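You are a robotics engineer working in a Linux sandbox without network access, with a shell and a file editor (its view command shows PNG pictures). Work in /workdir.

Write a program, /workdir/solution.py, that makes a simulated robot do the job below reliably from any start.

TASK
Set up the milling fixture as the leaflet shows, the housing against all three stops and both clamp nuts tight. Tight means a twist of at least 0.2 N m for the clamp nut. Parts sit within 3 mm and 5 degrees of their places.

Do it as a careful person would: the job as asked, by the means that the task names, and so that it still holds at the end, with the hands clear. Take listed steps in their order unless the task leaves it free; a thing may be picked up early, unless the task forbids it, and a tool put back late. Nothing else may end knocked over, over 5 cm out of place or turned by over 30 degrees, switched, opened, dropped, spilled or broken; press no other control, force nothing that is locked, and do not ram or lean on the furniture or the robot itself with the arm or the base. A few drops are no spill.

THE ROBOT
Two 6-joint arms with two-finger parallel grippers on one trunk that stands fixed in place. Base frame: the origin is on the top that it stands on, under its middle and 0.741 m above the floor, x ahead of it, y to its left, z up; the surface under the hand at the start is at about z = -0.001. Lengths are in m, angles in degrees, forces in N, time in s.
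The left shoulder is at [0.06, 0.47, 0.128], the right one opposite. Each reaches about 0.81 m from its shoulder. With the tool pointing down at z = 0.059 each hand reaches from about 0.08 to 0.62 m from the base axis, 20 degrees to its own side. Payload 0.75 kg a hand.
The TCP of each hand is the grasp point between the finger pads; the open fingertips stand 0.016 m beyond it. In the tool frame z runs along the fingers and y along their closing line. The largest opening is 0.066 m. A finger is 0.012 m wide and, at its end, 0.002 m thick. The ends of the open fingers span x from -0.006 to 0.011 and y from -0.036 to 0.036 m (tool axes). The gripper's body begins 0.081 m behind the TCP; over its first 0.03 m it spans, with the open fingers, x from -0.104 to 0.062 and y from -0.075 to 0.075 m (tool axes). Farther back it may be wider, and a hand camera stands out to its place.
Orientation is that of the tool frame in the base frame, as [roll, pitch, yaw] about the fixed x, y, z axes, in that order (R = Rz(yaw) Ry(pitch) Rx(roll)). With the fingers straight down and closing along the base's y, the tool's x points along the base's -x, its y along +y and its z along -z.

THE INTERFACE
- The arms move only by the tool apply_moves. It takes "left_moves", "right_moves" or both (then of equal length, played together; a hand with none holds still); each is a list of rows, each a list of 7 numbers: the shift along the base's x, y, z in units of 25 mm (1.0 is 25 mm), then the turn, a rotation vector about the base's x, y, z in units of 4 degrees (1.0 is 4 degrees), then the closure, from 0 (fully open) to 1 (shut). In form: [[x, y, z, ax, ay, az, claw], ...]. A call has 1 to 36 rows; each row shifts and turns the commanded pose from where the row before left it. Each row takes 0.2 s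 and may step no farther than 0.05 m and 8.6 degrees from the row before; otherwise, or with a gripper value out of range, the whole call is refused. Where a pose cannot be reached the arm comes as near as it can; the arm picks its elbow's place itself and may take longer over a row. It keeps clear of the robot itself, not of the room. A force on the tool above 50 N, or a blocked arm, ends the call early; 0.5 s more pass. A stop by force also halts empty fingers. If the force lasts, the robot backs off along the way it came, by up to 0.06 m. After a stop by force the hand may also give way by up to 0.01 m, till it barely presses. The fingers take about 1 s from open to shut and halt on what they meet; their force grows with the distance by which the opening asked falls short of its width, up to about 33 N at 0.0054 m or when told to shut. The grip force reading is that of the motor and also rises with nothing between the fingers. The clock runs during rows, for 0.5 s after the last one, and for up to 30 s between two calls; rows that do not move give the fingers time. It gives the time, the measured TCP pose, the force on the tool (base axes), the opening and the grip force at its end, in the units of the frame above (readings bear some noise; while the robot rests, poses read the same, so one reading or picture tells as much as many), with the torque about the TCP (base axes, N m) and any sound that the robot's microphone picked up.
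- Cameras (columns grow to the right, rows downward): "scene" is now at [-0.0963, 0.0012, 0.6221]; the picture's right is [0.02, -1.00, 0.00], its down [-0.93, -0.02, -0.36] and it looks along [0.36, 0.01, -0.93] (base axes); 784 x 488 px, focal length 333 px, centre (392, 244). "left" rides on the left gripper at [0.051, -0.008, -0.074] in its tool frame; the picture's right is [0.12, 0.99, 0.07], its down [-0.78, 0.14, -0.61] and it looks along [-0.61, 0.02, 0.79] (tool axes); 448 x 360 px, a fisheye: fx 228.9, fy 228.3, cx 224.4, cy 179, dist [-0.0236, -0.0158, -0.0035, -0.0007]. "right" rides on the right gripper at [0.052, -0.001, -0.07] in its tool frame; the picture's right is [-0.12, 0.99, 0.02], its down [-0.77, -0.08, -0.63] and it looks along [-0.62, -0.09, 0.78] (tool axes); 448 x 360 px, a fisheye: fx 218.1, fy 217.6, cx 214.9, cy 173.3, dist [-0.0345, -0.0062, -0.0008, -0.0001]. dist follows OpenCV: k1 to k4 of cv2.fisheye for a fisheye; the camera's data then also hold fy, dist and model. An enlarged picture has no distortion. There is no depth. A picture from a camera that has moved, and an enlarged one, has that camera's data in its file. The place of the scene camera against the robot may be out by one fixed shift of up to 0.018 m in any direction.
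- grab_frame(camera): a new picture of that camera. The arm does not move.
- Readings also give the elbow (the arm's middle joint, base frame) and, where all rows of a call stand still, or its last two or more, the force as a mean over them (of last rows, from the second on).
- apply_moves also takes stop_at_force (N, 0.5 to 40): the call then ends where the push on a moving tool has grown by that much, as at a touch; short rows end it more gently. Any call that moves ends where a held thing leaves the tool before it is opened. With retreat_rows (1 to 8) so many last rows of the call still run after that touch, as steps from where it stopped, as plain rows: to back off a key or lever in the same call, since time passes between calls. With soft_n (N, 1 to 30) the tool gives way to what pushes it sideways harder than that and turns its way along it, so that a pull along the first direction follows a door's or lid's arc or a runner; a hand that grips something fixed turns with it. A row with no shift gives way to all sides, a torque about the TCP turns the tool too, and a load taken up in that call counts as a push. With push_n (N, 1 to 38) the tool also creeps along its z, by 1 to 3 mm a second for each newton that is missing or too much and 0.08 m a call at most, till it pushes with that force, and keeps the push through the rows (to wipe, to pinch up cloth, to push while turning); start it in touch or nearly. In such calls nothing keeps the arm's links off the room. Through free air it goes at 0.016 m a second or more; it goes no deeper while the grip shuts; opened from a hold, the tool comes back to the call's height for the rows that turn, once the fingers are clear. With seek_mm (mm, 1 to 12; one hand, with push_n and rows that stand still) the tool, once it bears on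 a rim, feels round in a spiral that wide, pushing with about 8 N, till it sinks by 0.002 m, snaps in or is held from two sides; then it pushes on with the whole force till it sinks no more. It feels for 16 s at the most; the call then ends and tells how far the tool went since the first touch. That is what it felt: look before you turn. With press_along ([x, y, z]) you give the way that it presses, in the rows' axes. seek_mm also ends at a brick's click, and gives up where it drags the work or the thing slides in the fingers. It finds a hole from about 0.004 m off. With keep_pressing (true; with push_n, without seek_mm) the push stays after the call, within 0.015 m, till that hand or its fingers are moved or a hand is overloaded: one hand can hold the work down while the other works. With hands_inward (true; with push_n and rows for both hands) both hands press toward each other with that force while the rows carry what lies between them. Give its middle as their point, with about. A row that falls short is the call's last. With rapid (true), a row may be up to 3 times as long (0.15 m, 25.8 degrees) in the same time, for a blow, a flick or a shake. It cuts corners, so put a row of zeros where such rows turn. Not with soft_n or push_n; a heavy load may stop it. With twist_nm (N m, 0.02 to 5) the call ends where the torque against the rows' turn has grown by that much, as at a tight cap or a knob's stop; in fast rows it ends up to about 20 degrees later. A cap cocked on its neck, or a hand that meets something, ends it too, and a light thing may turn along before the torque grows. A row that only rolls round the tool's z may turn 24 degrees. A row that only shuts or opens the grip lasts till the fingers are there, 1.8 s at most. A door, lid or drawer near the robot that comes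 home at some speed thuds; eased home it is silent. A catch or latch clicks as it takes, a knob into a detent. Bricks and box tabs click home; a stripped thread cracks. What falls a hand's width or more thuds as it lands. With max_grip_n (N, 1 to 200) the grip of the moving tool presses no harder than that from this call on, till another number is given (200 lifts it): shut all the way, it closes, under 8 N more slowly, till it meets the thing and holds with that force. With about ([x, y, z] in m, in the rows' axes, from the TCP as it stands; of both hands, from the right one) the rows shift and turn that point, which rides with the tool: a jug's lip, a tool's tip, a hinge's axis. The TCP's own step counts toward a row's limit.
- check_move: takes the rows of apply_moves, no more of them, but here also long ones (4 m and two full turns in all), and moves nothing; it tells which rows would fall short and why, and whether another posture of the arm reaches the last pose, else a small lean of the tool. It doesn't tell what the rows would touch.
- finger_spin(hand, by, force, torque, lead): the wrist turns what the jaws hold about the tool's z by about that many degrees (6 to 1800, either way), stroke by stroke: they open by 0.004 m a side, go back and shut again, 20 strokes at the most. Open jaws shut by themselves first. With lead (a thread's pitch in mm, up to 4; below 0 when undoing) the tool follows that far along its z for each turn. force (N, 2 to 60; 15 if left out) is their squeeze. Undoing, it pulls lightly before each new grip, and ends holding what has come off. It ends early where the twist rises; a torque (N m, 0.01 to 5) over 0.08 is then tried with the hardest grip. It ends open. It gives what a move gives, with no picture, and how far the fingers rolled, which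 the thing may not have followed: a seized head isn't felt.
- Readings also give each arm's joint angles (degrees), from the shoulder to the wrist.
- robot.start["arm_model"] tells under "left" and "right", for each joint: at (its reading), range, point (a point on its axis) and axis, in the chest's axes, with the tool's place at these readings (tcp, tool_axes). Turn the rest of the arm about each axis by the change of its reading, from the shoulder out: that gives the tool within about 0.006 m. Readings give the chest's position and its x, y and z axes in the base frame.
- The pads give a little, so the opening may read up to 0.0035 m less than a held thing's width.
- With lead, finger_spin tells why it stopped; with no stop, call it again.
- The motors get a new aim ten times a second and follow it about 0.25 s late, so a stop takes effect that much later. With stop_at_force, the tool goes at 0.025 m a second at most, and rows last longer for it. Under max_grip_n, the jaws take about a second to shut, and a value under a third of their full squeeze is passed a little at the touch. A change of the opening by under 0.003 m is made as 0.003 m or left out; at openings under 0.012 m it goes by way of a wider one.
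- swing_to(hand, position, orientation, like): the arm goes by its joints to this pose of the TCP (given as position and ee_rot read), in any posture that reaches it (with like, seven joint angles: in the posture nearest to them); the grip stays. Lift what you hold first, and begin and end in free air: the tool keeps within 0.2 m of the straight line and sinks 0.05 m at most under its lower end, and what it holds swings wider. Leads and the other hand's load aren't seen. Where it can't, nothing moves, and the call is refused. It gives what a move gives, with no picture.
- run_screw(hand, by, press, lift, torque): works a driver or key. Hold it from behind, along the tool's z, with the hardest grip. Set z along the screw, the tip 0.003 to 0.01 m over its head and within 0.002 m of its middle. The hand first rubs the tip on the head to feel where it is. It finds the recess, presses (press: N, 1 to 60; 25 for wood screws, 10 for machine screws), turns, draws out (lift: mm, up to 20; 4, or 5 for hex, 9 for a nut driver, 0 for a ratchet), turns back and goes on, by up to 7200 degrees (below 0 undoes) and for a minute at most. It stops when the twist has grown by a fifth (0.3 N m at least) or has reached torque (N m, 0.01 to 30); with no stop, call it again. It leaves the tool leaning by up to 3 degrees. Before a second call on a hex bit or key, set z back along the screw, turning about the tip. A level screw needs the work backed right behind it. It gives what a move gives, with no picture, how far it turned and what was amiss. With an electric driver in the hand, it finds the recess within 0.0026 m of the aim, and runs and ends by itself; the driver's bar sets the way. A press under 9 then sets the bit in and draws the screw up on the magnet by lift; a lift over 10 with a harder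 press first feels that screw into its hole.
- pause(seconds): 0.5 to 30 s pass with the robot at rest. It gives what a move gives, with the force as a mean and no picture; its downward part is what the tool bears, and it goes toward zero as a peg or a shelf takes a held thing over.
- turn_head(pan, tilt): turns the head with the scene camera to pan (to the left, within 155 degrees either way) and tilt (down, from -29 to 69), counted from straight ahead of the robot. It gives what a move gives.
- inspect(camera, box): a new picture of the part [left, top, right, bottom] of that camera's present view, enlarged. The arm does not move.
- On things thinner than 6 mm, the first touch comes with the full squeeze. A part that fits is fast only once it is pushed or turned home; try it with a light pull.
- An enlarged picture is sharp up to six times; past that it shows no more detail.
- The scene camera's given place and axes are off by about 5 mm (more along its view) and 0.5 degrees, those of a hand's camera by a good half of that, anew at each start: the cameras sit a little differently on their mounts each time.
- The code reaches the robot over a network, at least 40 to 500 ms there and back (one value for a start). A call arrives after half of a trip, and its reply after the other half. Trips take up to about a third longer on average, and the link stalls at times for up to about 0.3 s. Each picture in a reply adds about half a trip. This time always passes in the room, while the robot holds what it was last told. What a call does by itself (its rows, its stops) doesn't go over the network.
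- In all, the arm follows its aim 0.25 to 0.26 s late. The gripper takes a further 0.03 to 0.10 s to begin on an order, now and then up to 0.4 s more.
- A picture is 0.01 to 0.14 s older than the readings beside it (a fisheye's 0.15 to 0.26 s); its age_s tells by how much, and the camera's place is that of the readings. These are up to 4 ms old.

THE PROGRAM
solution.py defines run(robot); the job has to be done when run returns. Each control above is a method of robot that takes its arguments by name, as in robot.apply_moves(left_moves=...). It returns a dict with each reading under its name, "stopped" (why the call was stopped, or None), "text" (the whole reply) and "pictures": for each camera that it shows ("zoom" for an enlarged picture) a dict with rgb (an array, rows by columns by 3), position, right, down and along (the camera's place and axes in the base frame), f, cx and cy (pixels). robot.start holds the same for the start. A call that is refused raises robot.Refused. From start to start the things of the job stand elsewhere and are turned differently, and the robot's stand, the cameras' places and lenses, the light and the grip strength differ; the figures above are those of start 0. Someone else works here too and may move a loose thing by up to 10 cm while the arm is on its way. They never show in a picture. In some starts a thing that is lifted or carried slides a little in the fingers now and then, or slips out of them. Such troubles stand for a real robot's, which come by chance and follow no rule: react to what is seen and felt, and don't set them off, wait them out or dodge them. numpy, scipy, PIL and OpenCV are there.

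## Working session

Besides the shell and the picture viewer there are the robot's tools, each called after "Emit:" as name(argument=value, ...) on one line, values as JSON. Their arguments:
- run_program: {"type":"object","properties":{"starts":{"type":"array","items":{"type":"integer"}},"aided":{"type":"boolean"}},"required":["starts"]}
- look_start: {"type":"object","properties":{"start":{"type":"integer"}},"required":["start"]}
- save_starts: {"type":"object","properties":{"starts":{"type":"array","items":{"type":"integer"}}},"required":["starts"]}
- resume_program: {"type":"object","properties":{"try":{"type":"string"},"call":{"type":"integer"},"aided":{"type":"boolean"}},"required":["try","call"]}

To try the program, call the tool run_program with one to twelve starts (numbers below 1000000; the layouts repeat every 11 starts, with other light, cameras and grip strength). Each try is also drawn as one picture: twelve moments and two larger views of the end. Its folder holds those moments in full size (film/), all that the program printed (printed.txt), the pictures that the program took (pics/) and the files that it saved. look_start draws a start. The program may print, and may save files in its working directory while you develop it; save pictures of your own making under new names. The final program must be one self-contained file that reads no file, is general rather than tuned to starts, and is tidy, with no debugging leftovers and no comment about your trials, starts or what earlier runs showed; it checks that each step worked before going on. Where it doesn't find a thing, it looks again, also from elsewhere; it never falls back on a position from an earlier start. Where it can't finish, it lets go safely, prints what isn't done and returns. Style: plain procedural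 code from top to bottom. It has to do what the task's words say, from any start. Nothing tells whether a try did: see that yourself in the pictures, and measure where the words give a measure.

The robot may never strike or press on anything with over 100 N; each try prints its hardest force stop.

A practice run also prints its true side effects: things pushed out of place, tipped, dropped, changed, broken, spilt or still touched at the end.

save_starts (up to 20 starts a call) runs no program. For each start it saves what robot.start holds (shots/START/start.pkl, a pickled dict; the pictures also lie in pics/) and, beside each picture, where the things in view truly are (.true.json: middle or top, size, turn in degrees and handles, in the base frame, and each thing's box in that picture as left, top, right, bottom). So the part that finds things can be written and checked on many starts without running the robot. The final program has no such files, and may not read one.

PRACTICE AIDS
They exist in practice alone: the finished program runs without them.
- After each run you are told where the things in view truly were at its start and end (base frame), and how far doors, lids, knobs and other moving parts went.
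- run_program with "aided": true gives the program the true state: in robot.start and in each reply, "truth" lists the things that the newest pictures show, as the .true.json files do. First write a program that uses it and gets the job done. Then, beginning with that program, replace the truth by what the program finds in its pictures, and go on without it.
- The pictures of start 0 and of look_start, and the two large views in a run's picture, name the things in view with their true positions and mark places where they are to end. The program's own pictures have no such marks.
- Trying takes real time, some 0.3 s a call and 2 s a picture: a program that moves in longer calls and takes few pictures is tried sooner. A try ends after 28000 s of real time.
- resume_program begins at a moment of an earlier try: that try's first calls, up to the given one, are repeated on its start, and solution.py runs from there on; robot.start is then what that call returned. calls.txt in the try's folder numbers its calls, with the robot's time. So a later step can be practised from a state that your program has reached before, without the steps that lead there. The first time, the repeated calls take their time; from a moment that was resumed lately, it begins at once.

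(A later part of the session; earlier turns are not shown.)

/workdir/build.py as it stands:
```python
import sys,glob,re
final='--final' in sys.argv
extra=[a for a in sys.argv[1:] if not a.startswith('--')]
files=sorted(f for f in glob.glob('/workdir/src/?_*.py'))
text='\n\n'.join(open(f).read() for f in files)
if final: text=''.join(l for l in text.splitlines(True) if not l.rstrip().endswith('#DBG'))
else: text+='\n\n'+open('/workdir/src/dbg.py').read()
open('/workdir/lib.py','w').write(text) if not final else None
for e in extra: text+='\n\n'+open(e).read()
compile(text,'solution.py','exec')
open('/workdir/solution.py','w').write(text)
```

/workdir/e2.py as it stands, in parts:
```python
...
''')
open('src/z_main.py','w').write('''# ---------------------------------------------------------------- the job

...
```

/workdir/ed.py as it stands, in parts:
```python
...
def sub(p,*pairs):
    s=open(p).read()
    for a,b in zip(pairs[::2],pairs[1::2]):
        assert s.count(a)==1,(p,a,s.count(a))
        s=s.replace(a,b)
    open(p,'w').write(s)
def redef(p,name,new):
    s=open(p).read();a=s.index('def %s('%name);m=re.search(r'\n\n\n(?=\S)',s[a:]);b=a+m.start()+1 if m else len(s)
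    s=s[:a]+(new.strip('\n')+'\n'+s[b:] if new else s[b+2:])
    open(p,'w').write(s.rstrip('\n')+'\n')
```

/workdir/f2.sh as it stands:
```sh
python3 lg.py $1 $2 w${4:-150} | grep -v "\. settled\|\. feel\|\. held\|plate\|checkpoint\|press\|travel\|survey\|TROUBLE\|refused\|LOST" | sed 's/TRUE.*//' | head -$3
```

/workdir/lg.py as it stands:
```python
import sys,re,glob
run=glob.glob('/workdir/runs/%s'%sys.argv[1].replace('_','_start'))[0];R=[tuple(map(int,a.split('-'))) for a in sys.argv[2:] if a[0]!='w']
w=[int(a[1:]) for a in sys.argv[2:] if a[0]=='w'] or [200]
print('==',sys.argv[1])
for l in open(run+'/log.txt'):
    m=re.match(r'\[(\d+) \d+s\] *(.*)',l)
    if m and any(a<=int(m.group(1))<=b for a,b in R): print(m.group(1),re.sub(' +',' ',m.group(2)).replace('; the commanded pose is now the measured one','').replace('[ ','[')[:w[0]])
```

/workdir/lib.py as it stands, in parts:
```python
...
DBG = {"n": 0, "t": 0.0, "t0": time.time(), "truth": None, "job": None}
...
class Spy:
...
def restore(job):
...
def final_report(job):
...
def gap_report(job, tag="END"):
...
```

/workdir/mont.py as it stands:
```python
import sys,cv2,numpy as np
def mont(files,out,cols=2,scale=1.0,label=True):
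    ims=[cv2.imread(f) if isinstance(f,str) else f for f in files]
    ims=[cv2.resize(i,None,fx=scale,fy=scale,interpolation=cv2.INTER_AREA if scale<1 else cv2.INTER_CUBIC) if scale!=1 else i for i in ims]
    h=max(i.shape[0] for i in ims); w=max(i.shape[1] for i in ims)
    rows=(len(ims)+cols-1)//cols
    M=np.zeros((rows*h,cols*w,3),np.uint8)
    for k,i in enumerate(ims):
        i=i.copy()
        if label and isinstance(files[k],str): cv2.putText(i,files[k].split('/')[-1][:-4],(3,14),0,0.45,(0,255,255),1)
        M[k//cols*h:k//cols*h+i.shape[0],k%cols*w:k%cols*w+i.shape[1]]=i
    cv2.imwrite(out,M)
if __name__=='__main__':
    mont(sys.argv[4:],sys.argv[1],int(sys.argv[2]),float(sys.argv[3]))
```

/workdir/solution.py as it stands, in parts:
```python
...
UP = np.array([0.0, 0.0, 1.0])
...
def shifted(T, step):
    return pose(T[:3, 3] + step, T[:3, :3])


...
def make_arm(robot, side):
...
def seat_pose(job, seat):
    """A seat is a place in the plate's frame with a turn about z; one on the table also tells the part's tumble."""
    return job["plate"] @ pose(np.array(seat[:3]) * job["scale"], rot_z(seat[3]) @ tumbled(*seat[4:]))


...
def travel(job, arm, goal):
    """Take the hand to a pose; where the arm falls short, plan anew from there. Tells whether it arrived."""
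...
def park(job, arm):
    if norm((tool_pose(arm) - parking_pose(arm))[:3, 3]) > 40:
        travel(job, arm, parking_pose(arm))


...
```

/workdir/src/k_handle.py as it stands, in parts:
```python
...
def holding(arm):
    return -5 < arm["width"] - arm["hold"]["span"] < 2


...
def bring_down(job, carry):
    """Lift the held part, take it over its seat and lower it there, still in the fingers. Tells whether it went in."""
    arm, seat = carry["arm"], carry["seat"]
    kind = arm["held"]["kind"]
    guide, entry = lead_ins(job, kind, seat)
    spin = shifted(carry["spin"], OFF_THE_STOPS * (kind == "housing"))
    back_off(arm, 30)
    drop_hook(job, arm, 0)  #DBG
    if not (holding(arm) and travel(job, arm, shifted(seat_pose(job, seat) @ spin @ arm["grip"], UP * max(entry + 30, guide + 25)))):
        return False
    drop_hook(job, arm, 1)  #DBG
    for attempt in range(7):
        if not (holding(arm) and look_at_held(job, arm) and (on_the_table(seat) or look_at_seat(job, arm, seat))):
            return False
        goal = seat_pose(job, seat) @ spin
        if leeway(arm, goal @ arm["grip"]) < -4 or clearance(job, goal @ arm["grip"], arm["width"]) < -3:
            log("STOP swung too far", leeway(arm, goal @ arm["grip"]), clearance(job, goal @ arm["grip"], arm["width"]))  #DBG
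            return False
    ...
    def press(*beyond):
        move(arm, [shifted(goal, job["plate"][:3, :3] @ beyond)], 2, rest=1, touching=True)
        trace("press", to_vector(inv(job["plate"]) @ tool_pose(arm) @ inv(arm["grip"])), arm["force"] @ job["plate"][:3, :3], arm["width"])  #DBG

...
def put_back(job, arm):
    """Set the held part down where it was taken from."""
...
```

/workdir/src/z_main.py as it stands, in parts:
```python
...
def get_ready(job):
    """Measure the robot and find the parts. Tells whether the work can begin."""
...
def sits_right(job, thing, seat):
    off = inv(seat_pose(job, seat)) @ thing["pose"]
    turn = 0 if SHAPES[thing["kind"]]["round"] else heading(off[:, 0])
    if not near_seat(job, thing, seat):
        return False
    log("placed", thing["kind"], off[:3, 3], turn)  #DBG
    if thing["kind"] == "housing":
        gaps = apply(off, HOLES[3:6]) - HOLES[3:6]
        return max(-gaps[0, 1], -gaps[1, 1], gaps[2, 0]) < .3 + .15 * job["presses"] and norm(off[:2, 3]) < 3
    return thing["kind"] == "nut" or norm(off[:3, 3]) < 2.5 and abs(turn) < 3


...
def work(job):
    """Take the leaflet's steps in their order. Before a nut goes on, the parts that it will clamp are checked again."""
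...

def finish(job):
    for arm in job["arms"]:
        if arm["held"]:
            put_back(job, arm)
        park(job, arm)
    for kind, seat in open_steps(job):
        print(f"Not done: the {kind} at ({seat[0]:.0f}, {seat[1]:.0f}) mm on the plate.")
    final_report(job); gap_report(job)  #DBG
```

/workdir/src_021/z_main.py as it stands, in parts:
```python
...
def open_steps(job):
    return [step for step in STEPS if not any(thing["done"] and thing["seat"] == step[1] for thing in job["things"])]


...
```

```bash
cd /workdir && python3 build.py && cat dev.py | head -60 && python3 lg.py 033_30 300-350 w150 | head -70
```

```text
import json,cv2,numpy as np,pickle,glob,os
from scipy.spatial.transform import Rotation as Ro
from mont import mont
np.set_printoptions(precision=2,suppress=True,linewidth=200)
def load(path):
    p=json.load(open(path[:-4]+'.json'))
    for k in ('position','right','down','along','dist'):
        if k in p: p[k]=np.array(p[k])
    p['rgb']=cv2.imread(path)[:,:,::-1].copy()
    return p
def lastrun(start=None):
    r=sorted(glob.glob('/workdir/runs/*_start%s'%('*' if start is None else start)),key=lambda s:int(os.path.basename(s).split('_')[0]))
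    return r[-1]
def lv(run,n=None):
    d=pickle.load(open(run if n is None else '%s/views/%03d.pkl'%(run,n),'rb'))
    d['rgb']=cv2.imdecode(d.pop('png'),1); d['tone']=np.log(d['rgb'].astype('f4')+20)
    return d
def views(run): return [lv(f) for f in sorted(glob.glob(run+'/views/*.pkl'),key=lambda f:int(os.path.basename(f)[:-4]))]
def calls(run):
    out=[]
    with open(run+'/calls.pkl','rb') as f:
        while True:
            try: out.append(pickle.load(f))
            except EOFError: return out
def bgr(v,k=1):
    im=cv2.resize(v['rgb'][:,:,::-1],None,fx=k,fy=k,interpolation=cv2.INTER_CUBIC if k>=1 else cv2.INTER_AREA).copy()
    cv2.putText(im,str(v.get('id','')),(3,14),0,0.5,(0,255,255),1); return im
def dots(im,uv,k=1,c=(0,255,0),r=1):
    for u,v in np.reshape(uv,(-1,2)):
        if abs(u)<5000 and abs(v)<5000: cv2.circle(im,(int(round(((u+.5)*k-.5)*16)),int(round(((v+.5)*k-.5)*16))),int(r*12),c,-1,cv2.LINE_AA,4)
    return im
def grid(v,o,eu,ev,ur,vr,size=500,step=5):
    import lib
    k=size/max(ur[1]-ur[0],vr[1]-vr[0])
    u,w=np.meshgrid(ur[0]+np.arange(int((ur[1]-ur[0])*k))/k,vr[1]-np.arange(int((vr[1]-vr[0])*k))/k)
    P=np.array(o)+u[...,None]*np.array(eu)+w[...,None]*np.array(ev)
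    im=lib.sample(v['rgb'],lib.project(v,P))[:,:,::-1]; im=(255*(im/255.)**.7).astype('u1');g=im.copy()
    for a in range(int(np.ceil(ur[0]/step))*step,int(ur[1]),step):
        x=int(round((a-ur[0])*k));cv2.line(g,(x,0),(x,9999),(0,255,0),1)
        if a%(2*step)==0: cv2.putText(im,str(a),(x+1,12),0,.38,(0,0,255),1)
    for a in range(int(np.ceil(vr[0]/step))*step,int(vr[1]),step):
        y=int(round((vr[1]-a)*k));cv2.line(g,(0,y),(9999,y),(0,255,0),1)
        if a%(2*step)==0: cv2.putText(im,str(a),(1,y-1),0,.38,(0,0,255),1)
    return cv2.addWeighted(im,.8,g,.2,0)
== 033_30
300 . held 0.65 0.65 [-0.02 -0.01 0.17 0.02 -0.01 -0.08] swung 0.65 [-0.03 -0.01 0.17 0. -0.05 -0.08] 
300 held 0.65 [-0.02 -0.01 0.17 0.02 -0.01 -0.08] 
301 plate 0.63 [0.14 -0.31 -0.11] -0.12 z -0.05
303 . held 0.56 0.56 [-0. 0.01 -0.05 0.02 -0. -0.01] swung 0.61 [-0. 0. -0.54 0.01 -0.88 0.01] 
303 held 0.56 [-0. 0.01 -0.05 0.02 -0. -0.01] 
304 plate 0.58 [-0.56 0.07 -0.17] 0.13 z -0.22
307 . settled 3 [-0.03 -0.43] 1.09 tilt [0.07 -0.46 -0.14]
310 . settled 2 [-0.61 -0.83] 0.61 tilt [-0.23 0.41 -0.08]
311 . feel [-0.98 0.01 -0.05] 3.06 [-0.7 -7.1 3.3]
312 . feel [-0.57 0.8 -0.15] 5.95 [-2.3 -8.5 6.9]
313 . press [0.13 -1.87 12.96 -0.11 0.24 0.15] [4.69 -1.72 -0.1 ] 59.20
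314 . press [-2.24 -0.12 12.93 -0.1 -0.16 0.15] [8.29 -2.84 1.7 ] 59.20
316 . press [-5.04 3.23 12.83 -0.04 0.36 0.45] [5.69 -3.32 -0.3 ] 66.00
317 . press [-3.59 -0.77 13.61 -0.11 -0.05 0.45] [-3.7 0.62 -0.5 ] 66.00
322 plate 0.60 [0.44 0.15 0.01] -0.10 z -0.21
323 look housing 0.65 [-1.15 1.05 0.27] 0.32 
323 placed housing [-1.05 -1.14 0.27] 0.32
323 checkpoint 323
325 plan housing [198. 18. 28.] up [0. 0. 1.] -> [-0. 0. 12. 0.] ('right', 7) lean 0 span 59 cost 0.00 [75. 46. 60. -0. 71. -18.] [75. 46. 61. -0. 71. -18
328 look housing 0.62 [-0.18 0.4 0.04] -0.05 
330 plate 0.57 [-0.44 -0.13 -0.12] 0.17 z -0.33
331 look housing 0.66 [0.58 -0.34 0.23] -0.12 
331 placed housing [-1.1 -0.74 0.54] 0.16
334 . settled 3 [0.59 0.22] 2.74 tilt [0.23 -0.47 -0.02]
336 . settled 1 [-0.03 0.26] -0.07 tilt [-0.07 -0.16 -0.05]
337 gripped -0.28 [-0.11 0.17 0.44 0.07 0.16 0.05] [1.2 4.2 0.5]
338 held 0.61 [-0.18 -0.52 -0.02 0.09 -0.1 -0.04] 
339 . press [-1.78 0.18 13.31 0.14 0.51 0.24] [-5.4 0.73 3.2 ] 59.20
340 . press [-1.56 0.89 13.29 -0.04 -0.3 0.26] [11.48 -4.46 6.9 ] 59.20
342 . press [-3.95 4.19 9.2 -0.04 -0.4 0.16] [5.78 -3.93 -0.4 ] 66.00
343 . press [-4. 0.83 11.52 -0.03 -0.01 -0.04] [-6.29 1.73 -1.5 ] 66.00
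348 plate 0.56 [0.04 -0.11 0.09] 0.01 z -0.24
349 look housing 0.65 [0.45 1.21 0.48] 0.34 
349 placed housing [-1.21 0.46 0.48] 0.34
349 checkpoint 349
```

```bash
cd /workdir && bash f2.sh 033_30 545-1000 70
```

```text
== 033_30
547 look strap 0.73 [-0.45 0.33 0.02] 0.30 
547 placed strap [0.33 0.45 0.02] 0.30
549 plan housing [199. 18. 28.] up [0. 0. 1.] -> [-0. 0. 12. 0.] ('right', 7) lean 0 span 59 cost 0.00 [75. 46. 60. -0. 71. -18.] [75. 46. 61. -0. 71. -18
552 look housing 0.64 [-0.78 -0.45 -0.34] 0.25 
555 look housing 0.67 [0.57 0.33 0.11] -0.10 
555 placed housing [-1.09 0.26 0.25] 0.49
555 placed housing [-1.09 0.26 0.25] 0.49
559 plan strap [198. 103. 59.] up [0. 0. 1.] -> [-82 0 42 0] ('left', 0) lean 0 span 25 cost 0.03 [-67. 24. 92. -4. 66. 22.] [-67. 24. 92. -4. 66. 22.]
562 look strap 0.69 [0.14 1.24 0.25] 0.08 
565 look strap 0.79 [-0.23 -0.26 0.06] -0.14 
565 placed strap [-0.83 -0.34 0.49] -0.10
565 placed strap [-0.83 -0.34 0.49] -0.10
569 plan strap [199. -71. 60.] up [0. 0. 1.] -> [82 0 42 180] ('right', 0) lean 0 span 25 cost 0.01 [72. 29. 84. -0. 64. -22.] [72. 29. 84. -0. 64. -21.]
572 look strap 0.51 [-0.57 0.27 0.15] -0.60 
575 look strap 0.66 [0.81 -0.85 -0.2 ] 0.22 
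575 placed strap [-0.25 0.21 -0.02] -0.09
575 placed strap [-0.25 0.21 -0.02] -0.09
600 plan nut [76. 174. -9.] up [0. 0. 1.] -> [-82 0 61 0] ('left', 0) lean 0 span 30 cost 3.33 [-84. 16. 119. -4. 47. -40.] [-67. 22. 91. -4. 69. -52.]
603 look nut 0.61 [0.64 -0.26 0.15] 0.00 
605 look nut 0.58 [0.22 0.16 0.15] 0.00 
613 gripped -1.34 [-0.32 -0.49 0.03 -0.31 0.64 0.34] [-0.5 0.6 -0.3]
614 held 0.60 [-0.02 -0.06 -0.02 -0. -0.02 0. ] 
619 held 0.70 [0.01 -0.02 -0.04 -0. 0. 0. ] 
622 held 0.70 [0.02 -0.01 -0.14 0. -0.03 0. ] 
630 . pull -0.35 [0.7 -3.6 -4.5] []
631 . pull -0.30 [-0.3 -0.3 -1.6] []
632 . pull -0.30 [0.3 -1.3 -3. ] []
633 . pull -0.23 [0.2 -3.9 -15.3] []
639 look nut 0.70 [0.31 -0.03 0.11] 0.00 
639 placed nut [0.03 0.31 0.11] 0
652 . stroke 8 aim -0.7 -1.06 [0.08 0.08 0.02 0.08 0.09 0.08 0.05] [1.6 1.6 1.1 1.1 1. 1.3 1.4] []
664 . stroke 15 aim -1.8 -1.39 [0.05 0.09 0.08 0.11 0.03 0.05 0.07] [0.2 0.2 0.5 0.4 0.2 0.3 0.4] []
677 . stroke 22 aim -2.9 -2.78 [0.05 0.09 0.04 0.02 0.04 0.06 0.02] [0.4 0.5 0.4 0.2 0.1 0.4 0.3] []
690 . stroke 29 aim -4.0 -5.33 [0.02 0.02 0.06 0.06 0.01 0.04 0.06] [0.3 0.3 0.6 0.4 0.5 0.4 0.2] []
702 . stroke 36 aim -5.1 -5.20 [0.03 0.06 0.05 0.07 0.06 0.04 0.05] [0.4 0.5 0.6 1. 0.9 0.8 0.5] []
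714 . stroke 43 aim -6.2 -6.81 [0.08 0.06 0.05 0.07 0. 0.03 0.03] [0.5 0.4 0.4 0.3 0.2 0.1 0.5] []
727 . stroke 50 aim -7.3 -6.13 [0.08 0.21 0.36 0.47 0.3 0.44 0.37] [0.6 0.5 0.5 0.6 1.6 1.5 1.7] []
757 plan nut [19. 169. -9.] up [0. 0. 1.] -> [19. 130. -22. 0. 0. 0.] ('left', 0) lean 0 span 30 cost 14.19 [-96. 17. 117. -4. 47. -6.] [-57. 58. 48. -4. 
760 look nut 0.67 [0.51 -0.21 0.21] 0.00 
762 look nut 0.65 [0.32 0.31 0.21] 0.00 
769 gripped -1.54 [-1. -0.17 -0.58 -0.36 0.47 0.19] [0.7 3.5 -0.2]
770 held 0.70 [-0.42 -0.14 -0.02 -0.01 0.02 0. ] 
773 RESYNC [-0.72 -0.61 4.18 0.01 -3.83 -0.48]
775 held 0.68 [0.01 -0.02 -0.12 -0. -0.01 -0. ] 
777 held 0.70 [0.01 0.01 -0.01 0. 0.01 -0. ] 
788 look nut 0.59 [-2.53 4.42 0.07] 0.00 
813 plan nut [333. 0. -8.] up [0. 0. 1.] -> [82 0 61 0] ('right', 0) lean 0 span 30 cost 3.03 [60. 57. 50. -0. 71. 58.] [72. 27. 83. -0. 67. -51.]
816 look nut 0.02 [-10.97 -0.9 -0. ] 0.00 
834 EXAMINE nut [323.28 -84.68 -0.54] [831, 834] 
834 . fit 45.18 0.54 [322.66 -84.03 -0.31] up [0.01 -0. 1. ] 
834 . fit 44.72 0.54 [322.62 -83.95 -0.39] up [0. -0. 1.] 
834 . fit 44.07 0.54 [322.62 -83.91 -0.42] up [0. 0. 1.] 
857 plan nut [323. -84. -8.] up [0. -0. 1.] -> [82 0 61 0] ('right', 0) lean 0 span 30 cost 3.15 [56. 42. 78. -1. 58. 69.] [72. 27. 83. -0. 67. -51.]
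860 look nut 0.52 [-0.19 -0.22 0.07] 0.00 
862 look nut 0.55 [0.07 -0.27 0.15] 0.00 
870 gripped -1.04 [0.78 -0.07 2.33 0. 0.53 -0.02] [2.1 3.5 -0.1]
871 held 0.57 [-0.15 -0.27 -0.02 -0.03 -0.02 -0. ] 
876 held 0.51 [0.01 -0.06 -0.24 -0.02 -0.03 -0. ] 
879 held 0.54 [0. -0.06 -0.03 -0.02 -0.01 -0. ] 
889 . pull -0.56 [1.5 5. -6.1] []
890 . pull -0.56 [1.3 4.2 -7.5] []
891 . pull -0.56 [2.2 5.5 -8.1] []
892 . pull -0.46 [0.4 6.4 -11.5] []
898 look nut 0.67 [-0.41 -0.04 0.21] 0.00 
898 placed nut [0.04 -0.41 0.21] 0
912 . stroke 8 aim -0.7 -0.45 [0.09 0.02 0.05 0.08 0.09 0.12 0.1 ] [1.3 1. 1.1 0.6 0.7 0.6 0.9] []
925 . stroke 15 aim -1.8 -2.37 [0.07 0.06 0.04 0.06 0.04 0.08 0.03] [0. 0.3 0.4 0.7 0.7 0.6 0.5] []
938 . stroke 22 aim -2.9 -3.64 [0.06 0.02 0.07 0.04 0.05 0.04 0.05] [0.4 0.4 0.6 0.4 0.4 0.4 0.6] []
951 . stroke 29 aim -4.0 -4.75 [0.02 0.07 0.07 0.06 0.04 0.06 0.04] [0.3 0.3 0.2 0.4 0.6 0.3 0.6] []
```

```bash
cd /workdir && for s in 25 26 27 28 29 30 31 32 33 34 35; do echo == $s; grep -E -A1 "\. press" runs/033_start$s/log.txt | tr -s ' ' | cut -c1-120 | grep -v "^--"; done; grep -n "def press_to_stops" -A22 src/k_handle.py
```

```text
== 25
[409 554s] . press [ 1.9 0.32 11.11 -0.19 -0.03 -0.06] [ 2.39 -3.19 1.3 ] 54.40
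[410 556s] . press [-1.52 1.84 11.37 -0.29 -0.24 -0.06] [ 7.16 -4.71 0.4 ] 54.40
[412 559s] . press [-5.21 3.9 13.28 -0.19 0.26 0.45] [ 3.93 -4.82 -0.6 ] 60.70
[413 561s] . press [-4.11 1.11 13.69 -0.21 0.36 0.25] [-3.75 3.12 -0.7 ] 60.50
[418 567s] plate 0.76 [-0.17 -0.07 -0.15] -0.01 z 0.14
== 26
[389 503s] . press [ 0.37 1.02 10.96 0.1 0.17 0.3 ] [ 0.57 -2.41 -1.8 ] 52.10
[390 505s] . press [-1.69 1.34 11.28 -0.18 -0.34 0.27] [ 7.05 -3.4 -2.5 ] 52.10
[392 508s] . press [-4.55 4.2 13.86 0.01 0.04 0.86] [ 5.06 -2.87 0.2 ] 58.30
[393 511s] . press [-5.01 0.91 16.74 0.3 0.67 0.28] [-7.67 1.91 0.5 ] 58.10
[398 516s] plate 0.70 [ 0.24 -0.02 -0.03] -0.02 z 0.16
== 27
[339 396s] . press [ 1.1 -1.09 12.11 0.04 0.09 0.16] [ 2.65 -1.78 0.6 ] 55.70
[340 397s] . press [-2.23 1.09 12.23 -0.05 -0.11 -0.1 ] [ 7.57 -1.65 -3.5 ] 55.70
[342 400s] . press [-4.73 3.86 15.47 -0.16 0.15 0.46] [ 6.53 -2.99 -0.3 ] 61.90
[343 402s] . press [-4.9 1.75 13.12 0.26 0.18 0.13] [-5.39 1.12 0.4 ] 61.60
[348 407s] plate 0.76 [ 0.24 -0.13 -0.15] -0.00 z 0.15
== 28
[322 339s] . press [-0.4 0.82 12.67 -0.21 0.23 0.02] [ 2.64 -1.85 0.2 ] 59.80
[323 340s] . press [-1.74 1.17 12.89 -0.3 -0.08 -0.01] [ 8.22 -4.57 0.8 ] 59.80
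[325 343s] . press [-5.06 4.29 14.14 0.01 0.22 -0.12] [ 4.85 -4.06 -0.5 ] 66.00
[326 345s] . press [-6.05 1.27 15.8 0.34 0.43 -0.11] [-4.74 3.04 0. ] 66.00
[331 350s] plate 0.61 [ 0.17 -0.19 0.07] -0.10 z 0.08
== 29
[364 519s] . press [ 0.35 0.17 11.33 -0.15 0.04 -0.29] [-3.8 -0.53 -1.1 ] 53.50
[365 521s] . press [-1.46 0.79 11.29 -0.36 -0.57 0.05] [ 8.32 -3.44 3.2 ] 53.50
[367 524s] . press [-4.24 3.91 11.55 -0.05 -0.08 0.12] [ 5.23 -4.56 -0.2 ] 59.80
[368 526s] . press [-3.78 1.97 12.8 -0.04 0.23 -0.28] [-4.32 2.27 -1.6 ] 59.40
[373 532s] plate 0.68 [-0.07 0.07 0.17] -0.04 z 0.19
== 30
[313 359s] . press [ 0.13 -1.87 12.96 -0.11 0.24 0.15] [ 4.69 -1.72 -0.1 ] 59.20
[314 360s] . press [-2.24 -0.12 12.93 -0.1 -0.16 0.15] [ 8.29 -2.84 1.7 ] 59.20
[316 363s] . press [-5.04 3.23 12.83 -0.04 0.36 0.45] [ 5.69 -3.32 -0.3 ] 66.00
[317 366s] . press [-3.59 -0.77 13.61 -0.11 -0.05 0.45] [-3.7 0.62 -0.5 ] 66.00
[322 370s] plate 0.60 [0.44 0.15 0.01] -0.10 z -0.21
[339 386s] . press [-1.78 0.18 13.31 0.14 0.51 0.24] [-5.4 0.73 3.2 ] 59.20
[340 388s] . press [-1.56 0.89 13.29 -0.04 -0.3 0.26] [11.48 -4.46 6.9 ] 59.20
[342 391s] . press [-3.95 4.19 9.2 -0.04 -0.4 0.16] [ 5.78 -3.93 -0.4 ] 66.00
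[343 394s] . press [-4. 0.83 11.52 -0.03 -0.01 -0.04] [-6.29 1.73 -1.5 ] 66.00
[348 398s] plate 0.56 [ 0.04 -0.11 0.09] 0.01 z -0.24
== 31
[342 380s] . press [ 1.57 -1.51 11.48 -0.39 -0.16 -0.12] [ 0.36 -1.67 9.7 ] 51.70
[343 381s] . press [-2.15 0.47 11.69 -0.4 -0.45 0.21] [ 8.99 -3.45 2.4 ] 51.70
[345 384s] . press [-3.9 3.77 11.7 -0.18 -0.06 0.11] [ 5.31 -3.72 0.2 ] 57.80
[346 386s] . press [-3.95 -1.03 12.1 0.03 0.32 0.19] [-4.75 0.7 -0.8 ] 57.60
[351 391s] plate 0.59 [ 0.07 -0.04 0.19] -0.05 z 0.19
== 32
[321 387s] . press [ 0.04 -0.98 12.25 -0.16 0.1 0.13] [ 2.63 -2.61 0.7 ] 59.40
[322 389s] . press [-1.5 0.45 12.27 -0.26 -0.1 0.1 ] [10.05 -3.74 0.1 ] 59.40
[324 392s] . press [-5.21 3.75 14.17 0.16 0.09 0.08] [ 6.67 -4.27 -0.7 ] 66.10
[325 394s] . press [-5.78 1.25 15.38 0.16 0.7 0.1 ] [-5.21 1.99 -1. ] 66.10
[330 400s] plate 0.75 [-0.11 0.09 0.1 ] -0.04 z 0.49
== 33
[323 382s] . press [ 0.3 -1.13 11.61 -0.16 -0.09 0.75] [ 6.61 -3.68 3.4 ] 53.60
[324 383s] . press [-1.54 0.63 11.64 -0.36 -0.3 0.57] [10.12 -4.89 4.4 ] 53.60
[326 386s] . press [-2.39 4.15 8.92 -0.25 -0.4 0.17] [ 6.85 -4.31 -0.7 ] 60.00
[327 389s] . press [-3.33 2.07 10.72 0.23 0.2 0.15] [-4.17 1.67 -0.1 ] 59.60
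[332 394s] plate 0.72 [-0.18 -0.04 -0.02] -0.02 z 0.09
== 34
[323 373s] . press [-0.14 0.6 13.55 -0.18 0.22 0.31] [ 6.92 -5.33 -5.1 ] 57.30
[324 374s] . press [-2.14 1.02 14.22 -0.27 0.01 0.33] [ 8.88 -5.71 -5. ] 57.30
[326 377s] . press [-7.55 4.09 20.06 0.03 0.68 0.45] [ 4.14 -2.81 0.3 ] 63.70
[327 380s] . press [-5.89 1.77 20.73 0.51 0.85 0.35] [-7.28 3.46 -0.2 ] 63.30
[332 385s] plate 0.74 [ 0.05 -0.01 0.05] -0.04 z 0.15
== 35
[321 376s] . press [ 1.02 0.45 11.6 0.01 0.06 0.08] [ 1.91 -1.16 -2.8 ] 52.60
[322 378s] . press [-2.03 1.03 11.81 -0.08 -0.14 0.08] [ 6.63 -2.44 -2.9 ] 52.60
[324 381s] . press [-5.24 3.88 14.93 0.12 0.06 0.07] [ 5.38 -4.25 -0.8 ] 58.90
[325 383s] . press [-5.46 1.52 15.43 -0.1 0.76 -0.42] [-4.73 1.08 -1.3 ] 58.70
[330 388s] plate 0.73 [-0.05 -0.17 0.06] 0.03 z 0.27
129:def press_to_stops(job, arm, seat):
130-    """Slide the held housing along its pads to the stops, then push it into their corner with the front finger alone."""
131-    def press(*beyond):
132-        move(arm, [shifted(goal, job["plate"][:3, :3] @ beyond)], 2, rest=1, touching=True)
133-        trace("press", to_vector(inv(job["plate"]) @ tool_pose(arm) @ inv(arm["grip"])), arm["force"] @ job["plate"][:3, :3], arm["width"])  #DBG
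134-
135-    goal = seat_pose(job, seat) @ arm["grip"]
136-    goal[2, 3] = tool_pose(arm)[2, 3]
137-    press(2, 2, -1.5)
138-    press(-2.5, 3, -1.5)
139-    set_opening(arm, opening(arm["hold"]["span"], 6))
140-    press(-3.5, 7.5, 0)
141-    press(-3, 0, 0)
142-    job["presses"] += 1
143-
144-
145-def let_go(job, arm, kind):
146-    """Take the strain off the hand, open it and draw it up."""
147-    here = tool_pose(arm)
148-    move(arm, [here], touching=True)
149-    set_opening(arm, opening(arm["hold"]["span"], 11))
150-    arm["held"] = None
151-    back_off(arm, depth_of(job, kind, here @ inv(arm["grip"]), here) + 12)
```

```bash
cd /workdir && cp -r src src_033 && cat ed.py && python3 - <<'E'
from ed import sub
import re
def rep(f,a,b):
    p='src/'+f; t=open(p).read(); assert t.count(a)==1,(f,a,t.count(a)); open(p,'w').write(t.replace(a,b))
rep('k_handle.py','''    press(-3.5, 7.5, 0)
''','''    press(-3.5, 7.5, -1)
    press(-3.5, 10, -1)
''')
rep('k_handle.py','''    if not (holding(arm) and travel(job, arm, shifted(seat_pose(job, seat) @ spin @ arm["grip"], UP * max(entry + 30, guide + 25)))):
''','''    above = shifted(seat_pose(job, seat) @ spin @ arm["grip"], UP * max(entry + 30, guide + 25))
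    if not (holding(arm) and travel(job, arm, above)):
''')
rep('z_main.py','''        return max(-gaps[0, 1], -gaps[1, 1], gaps[2, 0]) < .3 + .15 * job["presses"] and norm(off[:2, 3]) < 3
''','''        allowed = .2 * job["presses"] + (.1 if job["checked"] else -.3)
        return max(-gaps[0, 1], -gaps[1, 1], gaps[2, 0]) < allowed and norm(off[:2, 3]) < 3
''')
E
grep -n "def bring_down" -A14 src/k_handle.py; cat chk.py; head -5 x5.py > x10.py; python3 build.py x10.py; tail -8 solution.py
```

```text
import re
def sub(p,*pairs):
    s=open(p).read()
    for a,b in zip(pairs[::2],pairs[1::2]):
        assert s.count(a)==1,(p,a,s.count(a))
        s=s.replace(a,b)
    open(p,'w').write(s)
def redef(p,name,new):
    s=open(p).read();a=s.index('def %s('%name);m=re.search(r'\n\n\n(?=\S)',s[a:]);b=a+m.start()+1 if m else len(s)
    s=s[:a]+(new.strip('\n')+'\n'+s[b:] if new else s[b+2:])
    open(p,'w').write(s.rstrip('\n')+'\n')
86:def bring_down(job, carry):
87-    """Lift the held part, take it over its seat and lower it there, still in the fingers. Tells whether it went in."""
88-    arm, seat = carry["arm"], carry["seat"]
89-    kind = arm["held"]["kind"]
90-    guide, entry = lead_ins(job, kind, seat)
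91-    spin = shifted(carry["spin"], OFF_THE_STOPS * (kind == "housing"))
92-    back_off(arm, 30)
93-    drop_hook(job, arm, 0)  #DBG
94-    above = shifted(seat_pose(job, seat) @ spin @ arm["grip"], UP * max(entry + 30, guide + 25))
95-    if not (holding(arm) and travel(job, arm, above)):
96-        return False
97-    drop_hook(job, arm, 1)  #DBG
98-    for attempt in range(7):
99-        if not (holding(arm) and look_at_held(job, arm) and (on_the_table(seat) or look_at_seat(job, arm, seat))):
100-            return False
import ast,builtins,sys
src=open('solution.py').read();t=ast.parse(src)
g=set(dir(builtins))
for n in t.body:
    if isinstance(n,(ast.FunctionDef,ast.ClassDef)): g.add(n.name)
    elif isinstance(n,(ast.Import,ast.ImportFrom)): g|={(a.asname or a.name) for a in n.names}
    else: g|={x.id for x in ast.walk(n) if isinstance(x,ast.Name) and isinstance(x.ctx,ast.Store)}
used={x.id for x in ast.walk(t) if isinstance(x,ast.Name) and isinstance(x.ctx,ast.Load)}
for f in t.body:
    if isinstance(f,ast.FunctionDef):
        st={x.id for x in ast.walk(f) if isinstance(x,ast.Name) and isinstance(x.ctx,ast.Store)}|{x.arg for x in ast.walk(f) if isinstance(x,ast.arg)}|{x.name for x in ast.walk(f) if isinstance(x,ast.FunctionDef) and x is not f}
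        ld={x.id for x in ast.walk(f) if isinstance(x,ast.Name) and isinstance(x.ctx,ast.Load)}
        if ld-st-g: print(f.name,'undefined',ld-st-g)
        if st-ld-{'_'}: print(f.name,'unused',st-ld-{'_'})
        if st&(g-set(dir(builtins))): print(f.name,'shadows',st&(g-set(dir(builtins)))-{'x','y','_','side','lean','hole','spot','part'} or '') if st&(g-set(dir(builtins)))-{'x','y','_','side','lean','hole','spot','part'} else 0
print('unused globals',g-set(dir(builtins))-used)
print('long lines',[i+1 for i,l in enumerate(src.splitlines()) if len(l)>130 and '#DBG' not in l][:20])
    if tag == "END": park(job, arm)


_advance = advance
def advance(job, thing, seat):
    ok = _advance(job, thing, seat)
    if ok and thing["done"] and thing["kind"] in ("housing", "strap", "nut"): gap_report(job, "after " + thing["kind"])
    return ok
```

```bash
cd /workdir && python3 - <<'E'
from ed import sub, redef
sub('src/k_handle.py','    press(-3, 0, 0)\n','    press(-3, .5, 0)\n')
p='src/z_main.py'
redef(p,'finish','')
redef(p,'run','''
def finish(job):
    """Let go of what is still held, take the hands clear and tell what isn't done."""
    for arm in job["arms"]:
        if arm["held"]:
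            put_back(job, arm)
        park(job, arm)
    for kind, seat in open_steps(job):
        print(f"Not done: the {kind} at ({seat[0]:.0f}, {seat[1]:.0f}) mm on the plate.")
    final_report(job); gap_report(job)  #DBG


def run(robot):
    robot = Spy(robot)  #DBG
    job = {"robot": robot, "things": [], "racks": [], "failed": [], "last seen": {}, "first tones": {}, "twists": {},
           "presses": 0, "checked": False}
    if restore(job): work(job); return finish(job)  #DBG
    job["arms"] = [make_arm(robot, side) for side in ("left", "right")]
    if not get_ready(job):
        print("Not done: all steps, as the fixture's plate could not be found and measured.")
        return
    try:
        work(job)
    except robot.Refused as refusal:
        print(f"The robot refused a call: {refusal}")
    finish(job)
''')
E
python3 build.py --final && python3 chk.py; awk 'length>130{print FILENAME": "FNR": "$0}' solution.py; python3 build.py x10.py
```

```text
solid shadows {'sides'}
cuboid shadows {'z0', 'z1'}
watch shadows {'sides'}
examine shadows {'sides'}
survey unused {'rank'}
find_leaflet unused {'score'}
run undefined {'refusal'}
unused globals {'run', '_'}
long lines [1803]
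solution.py: 1803:         if not thing["done"] and (thing["meant for"] == step[1] or seen_at(job, views, thing["kind"], thing["pose"], around)[0] < .3):
```

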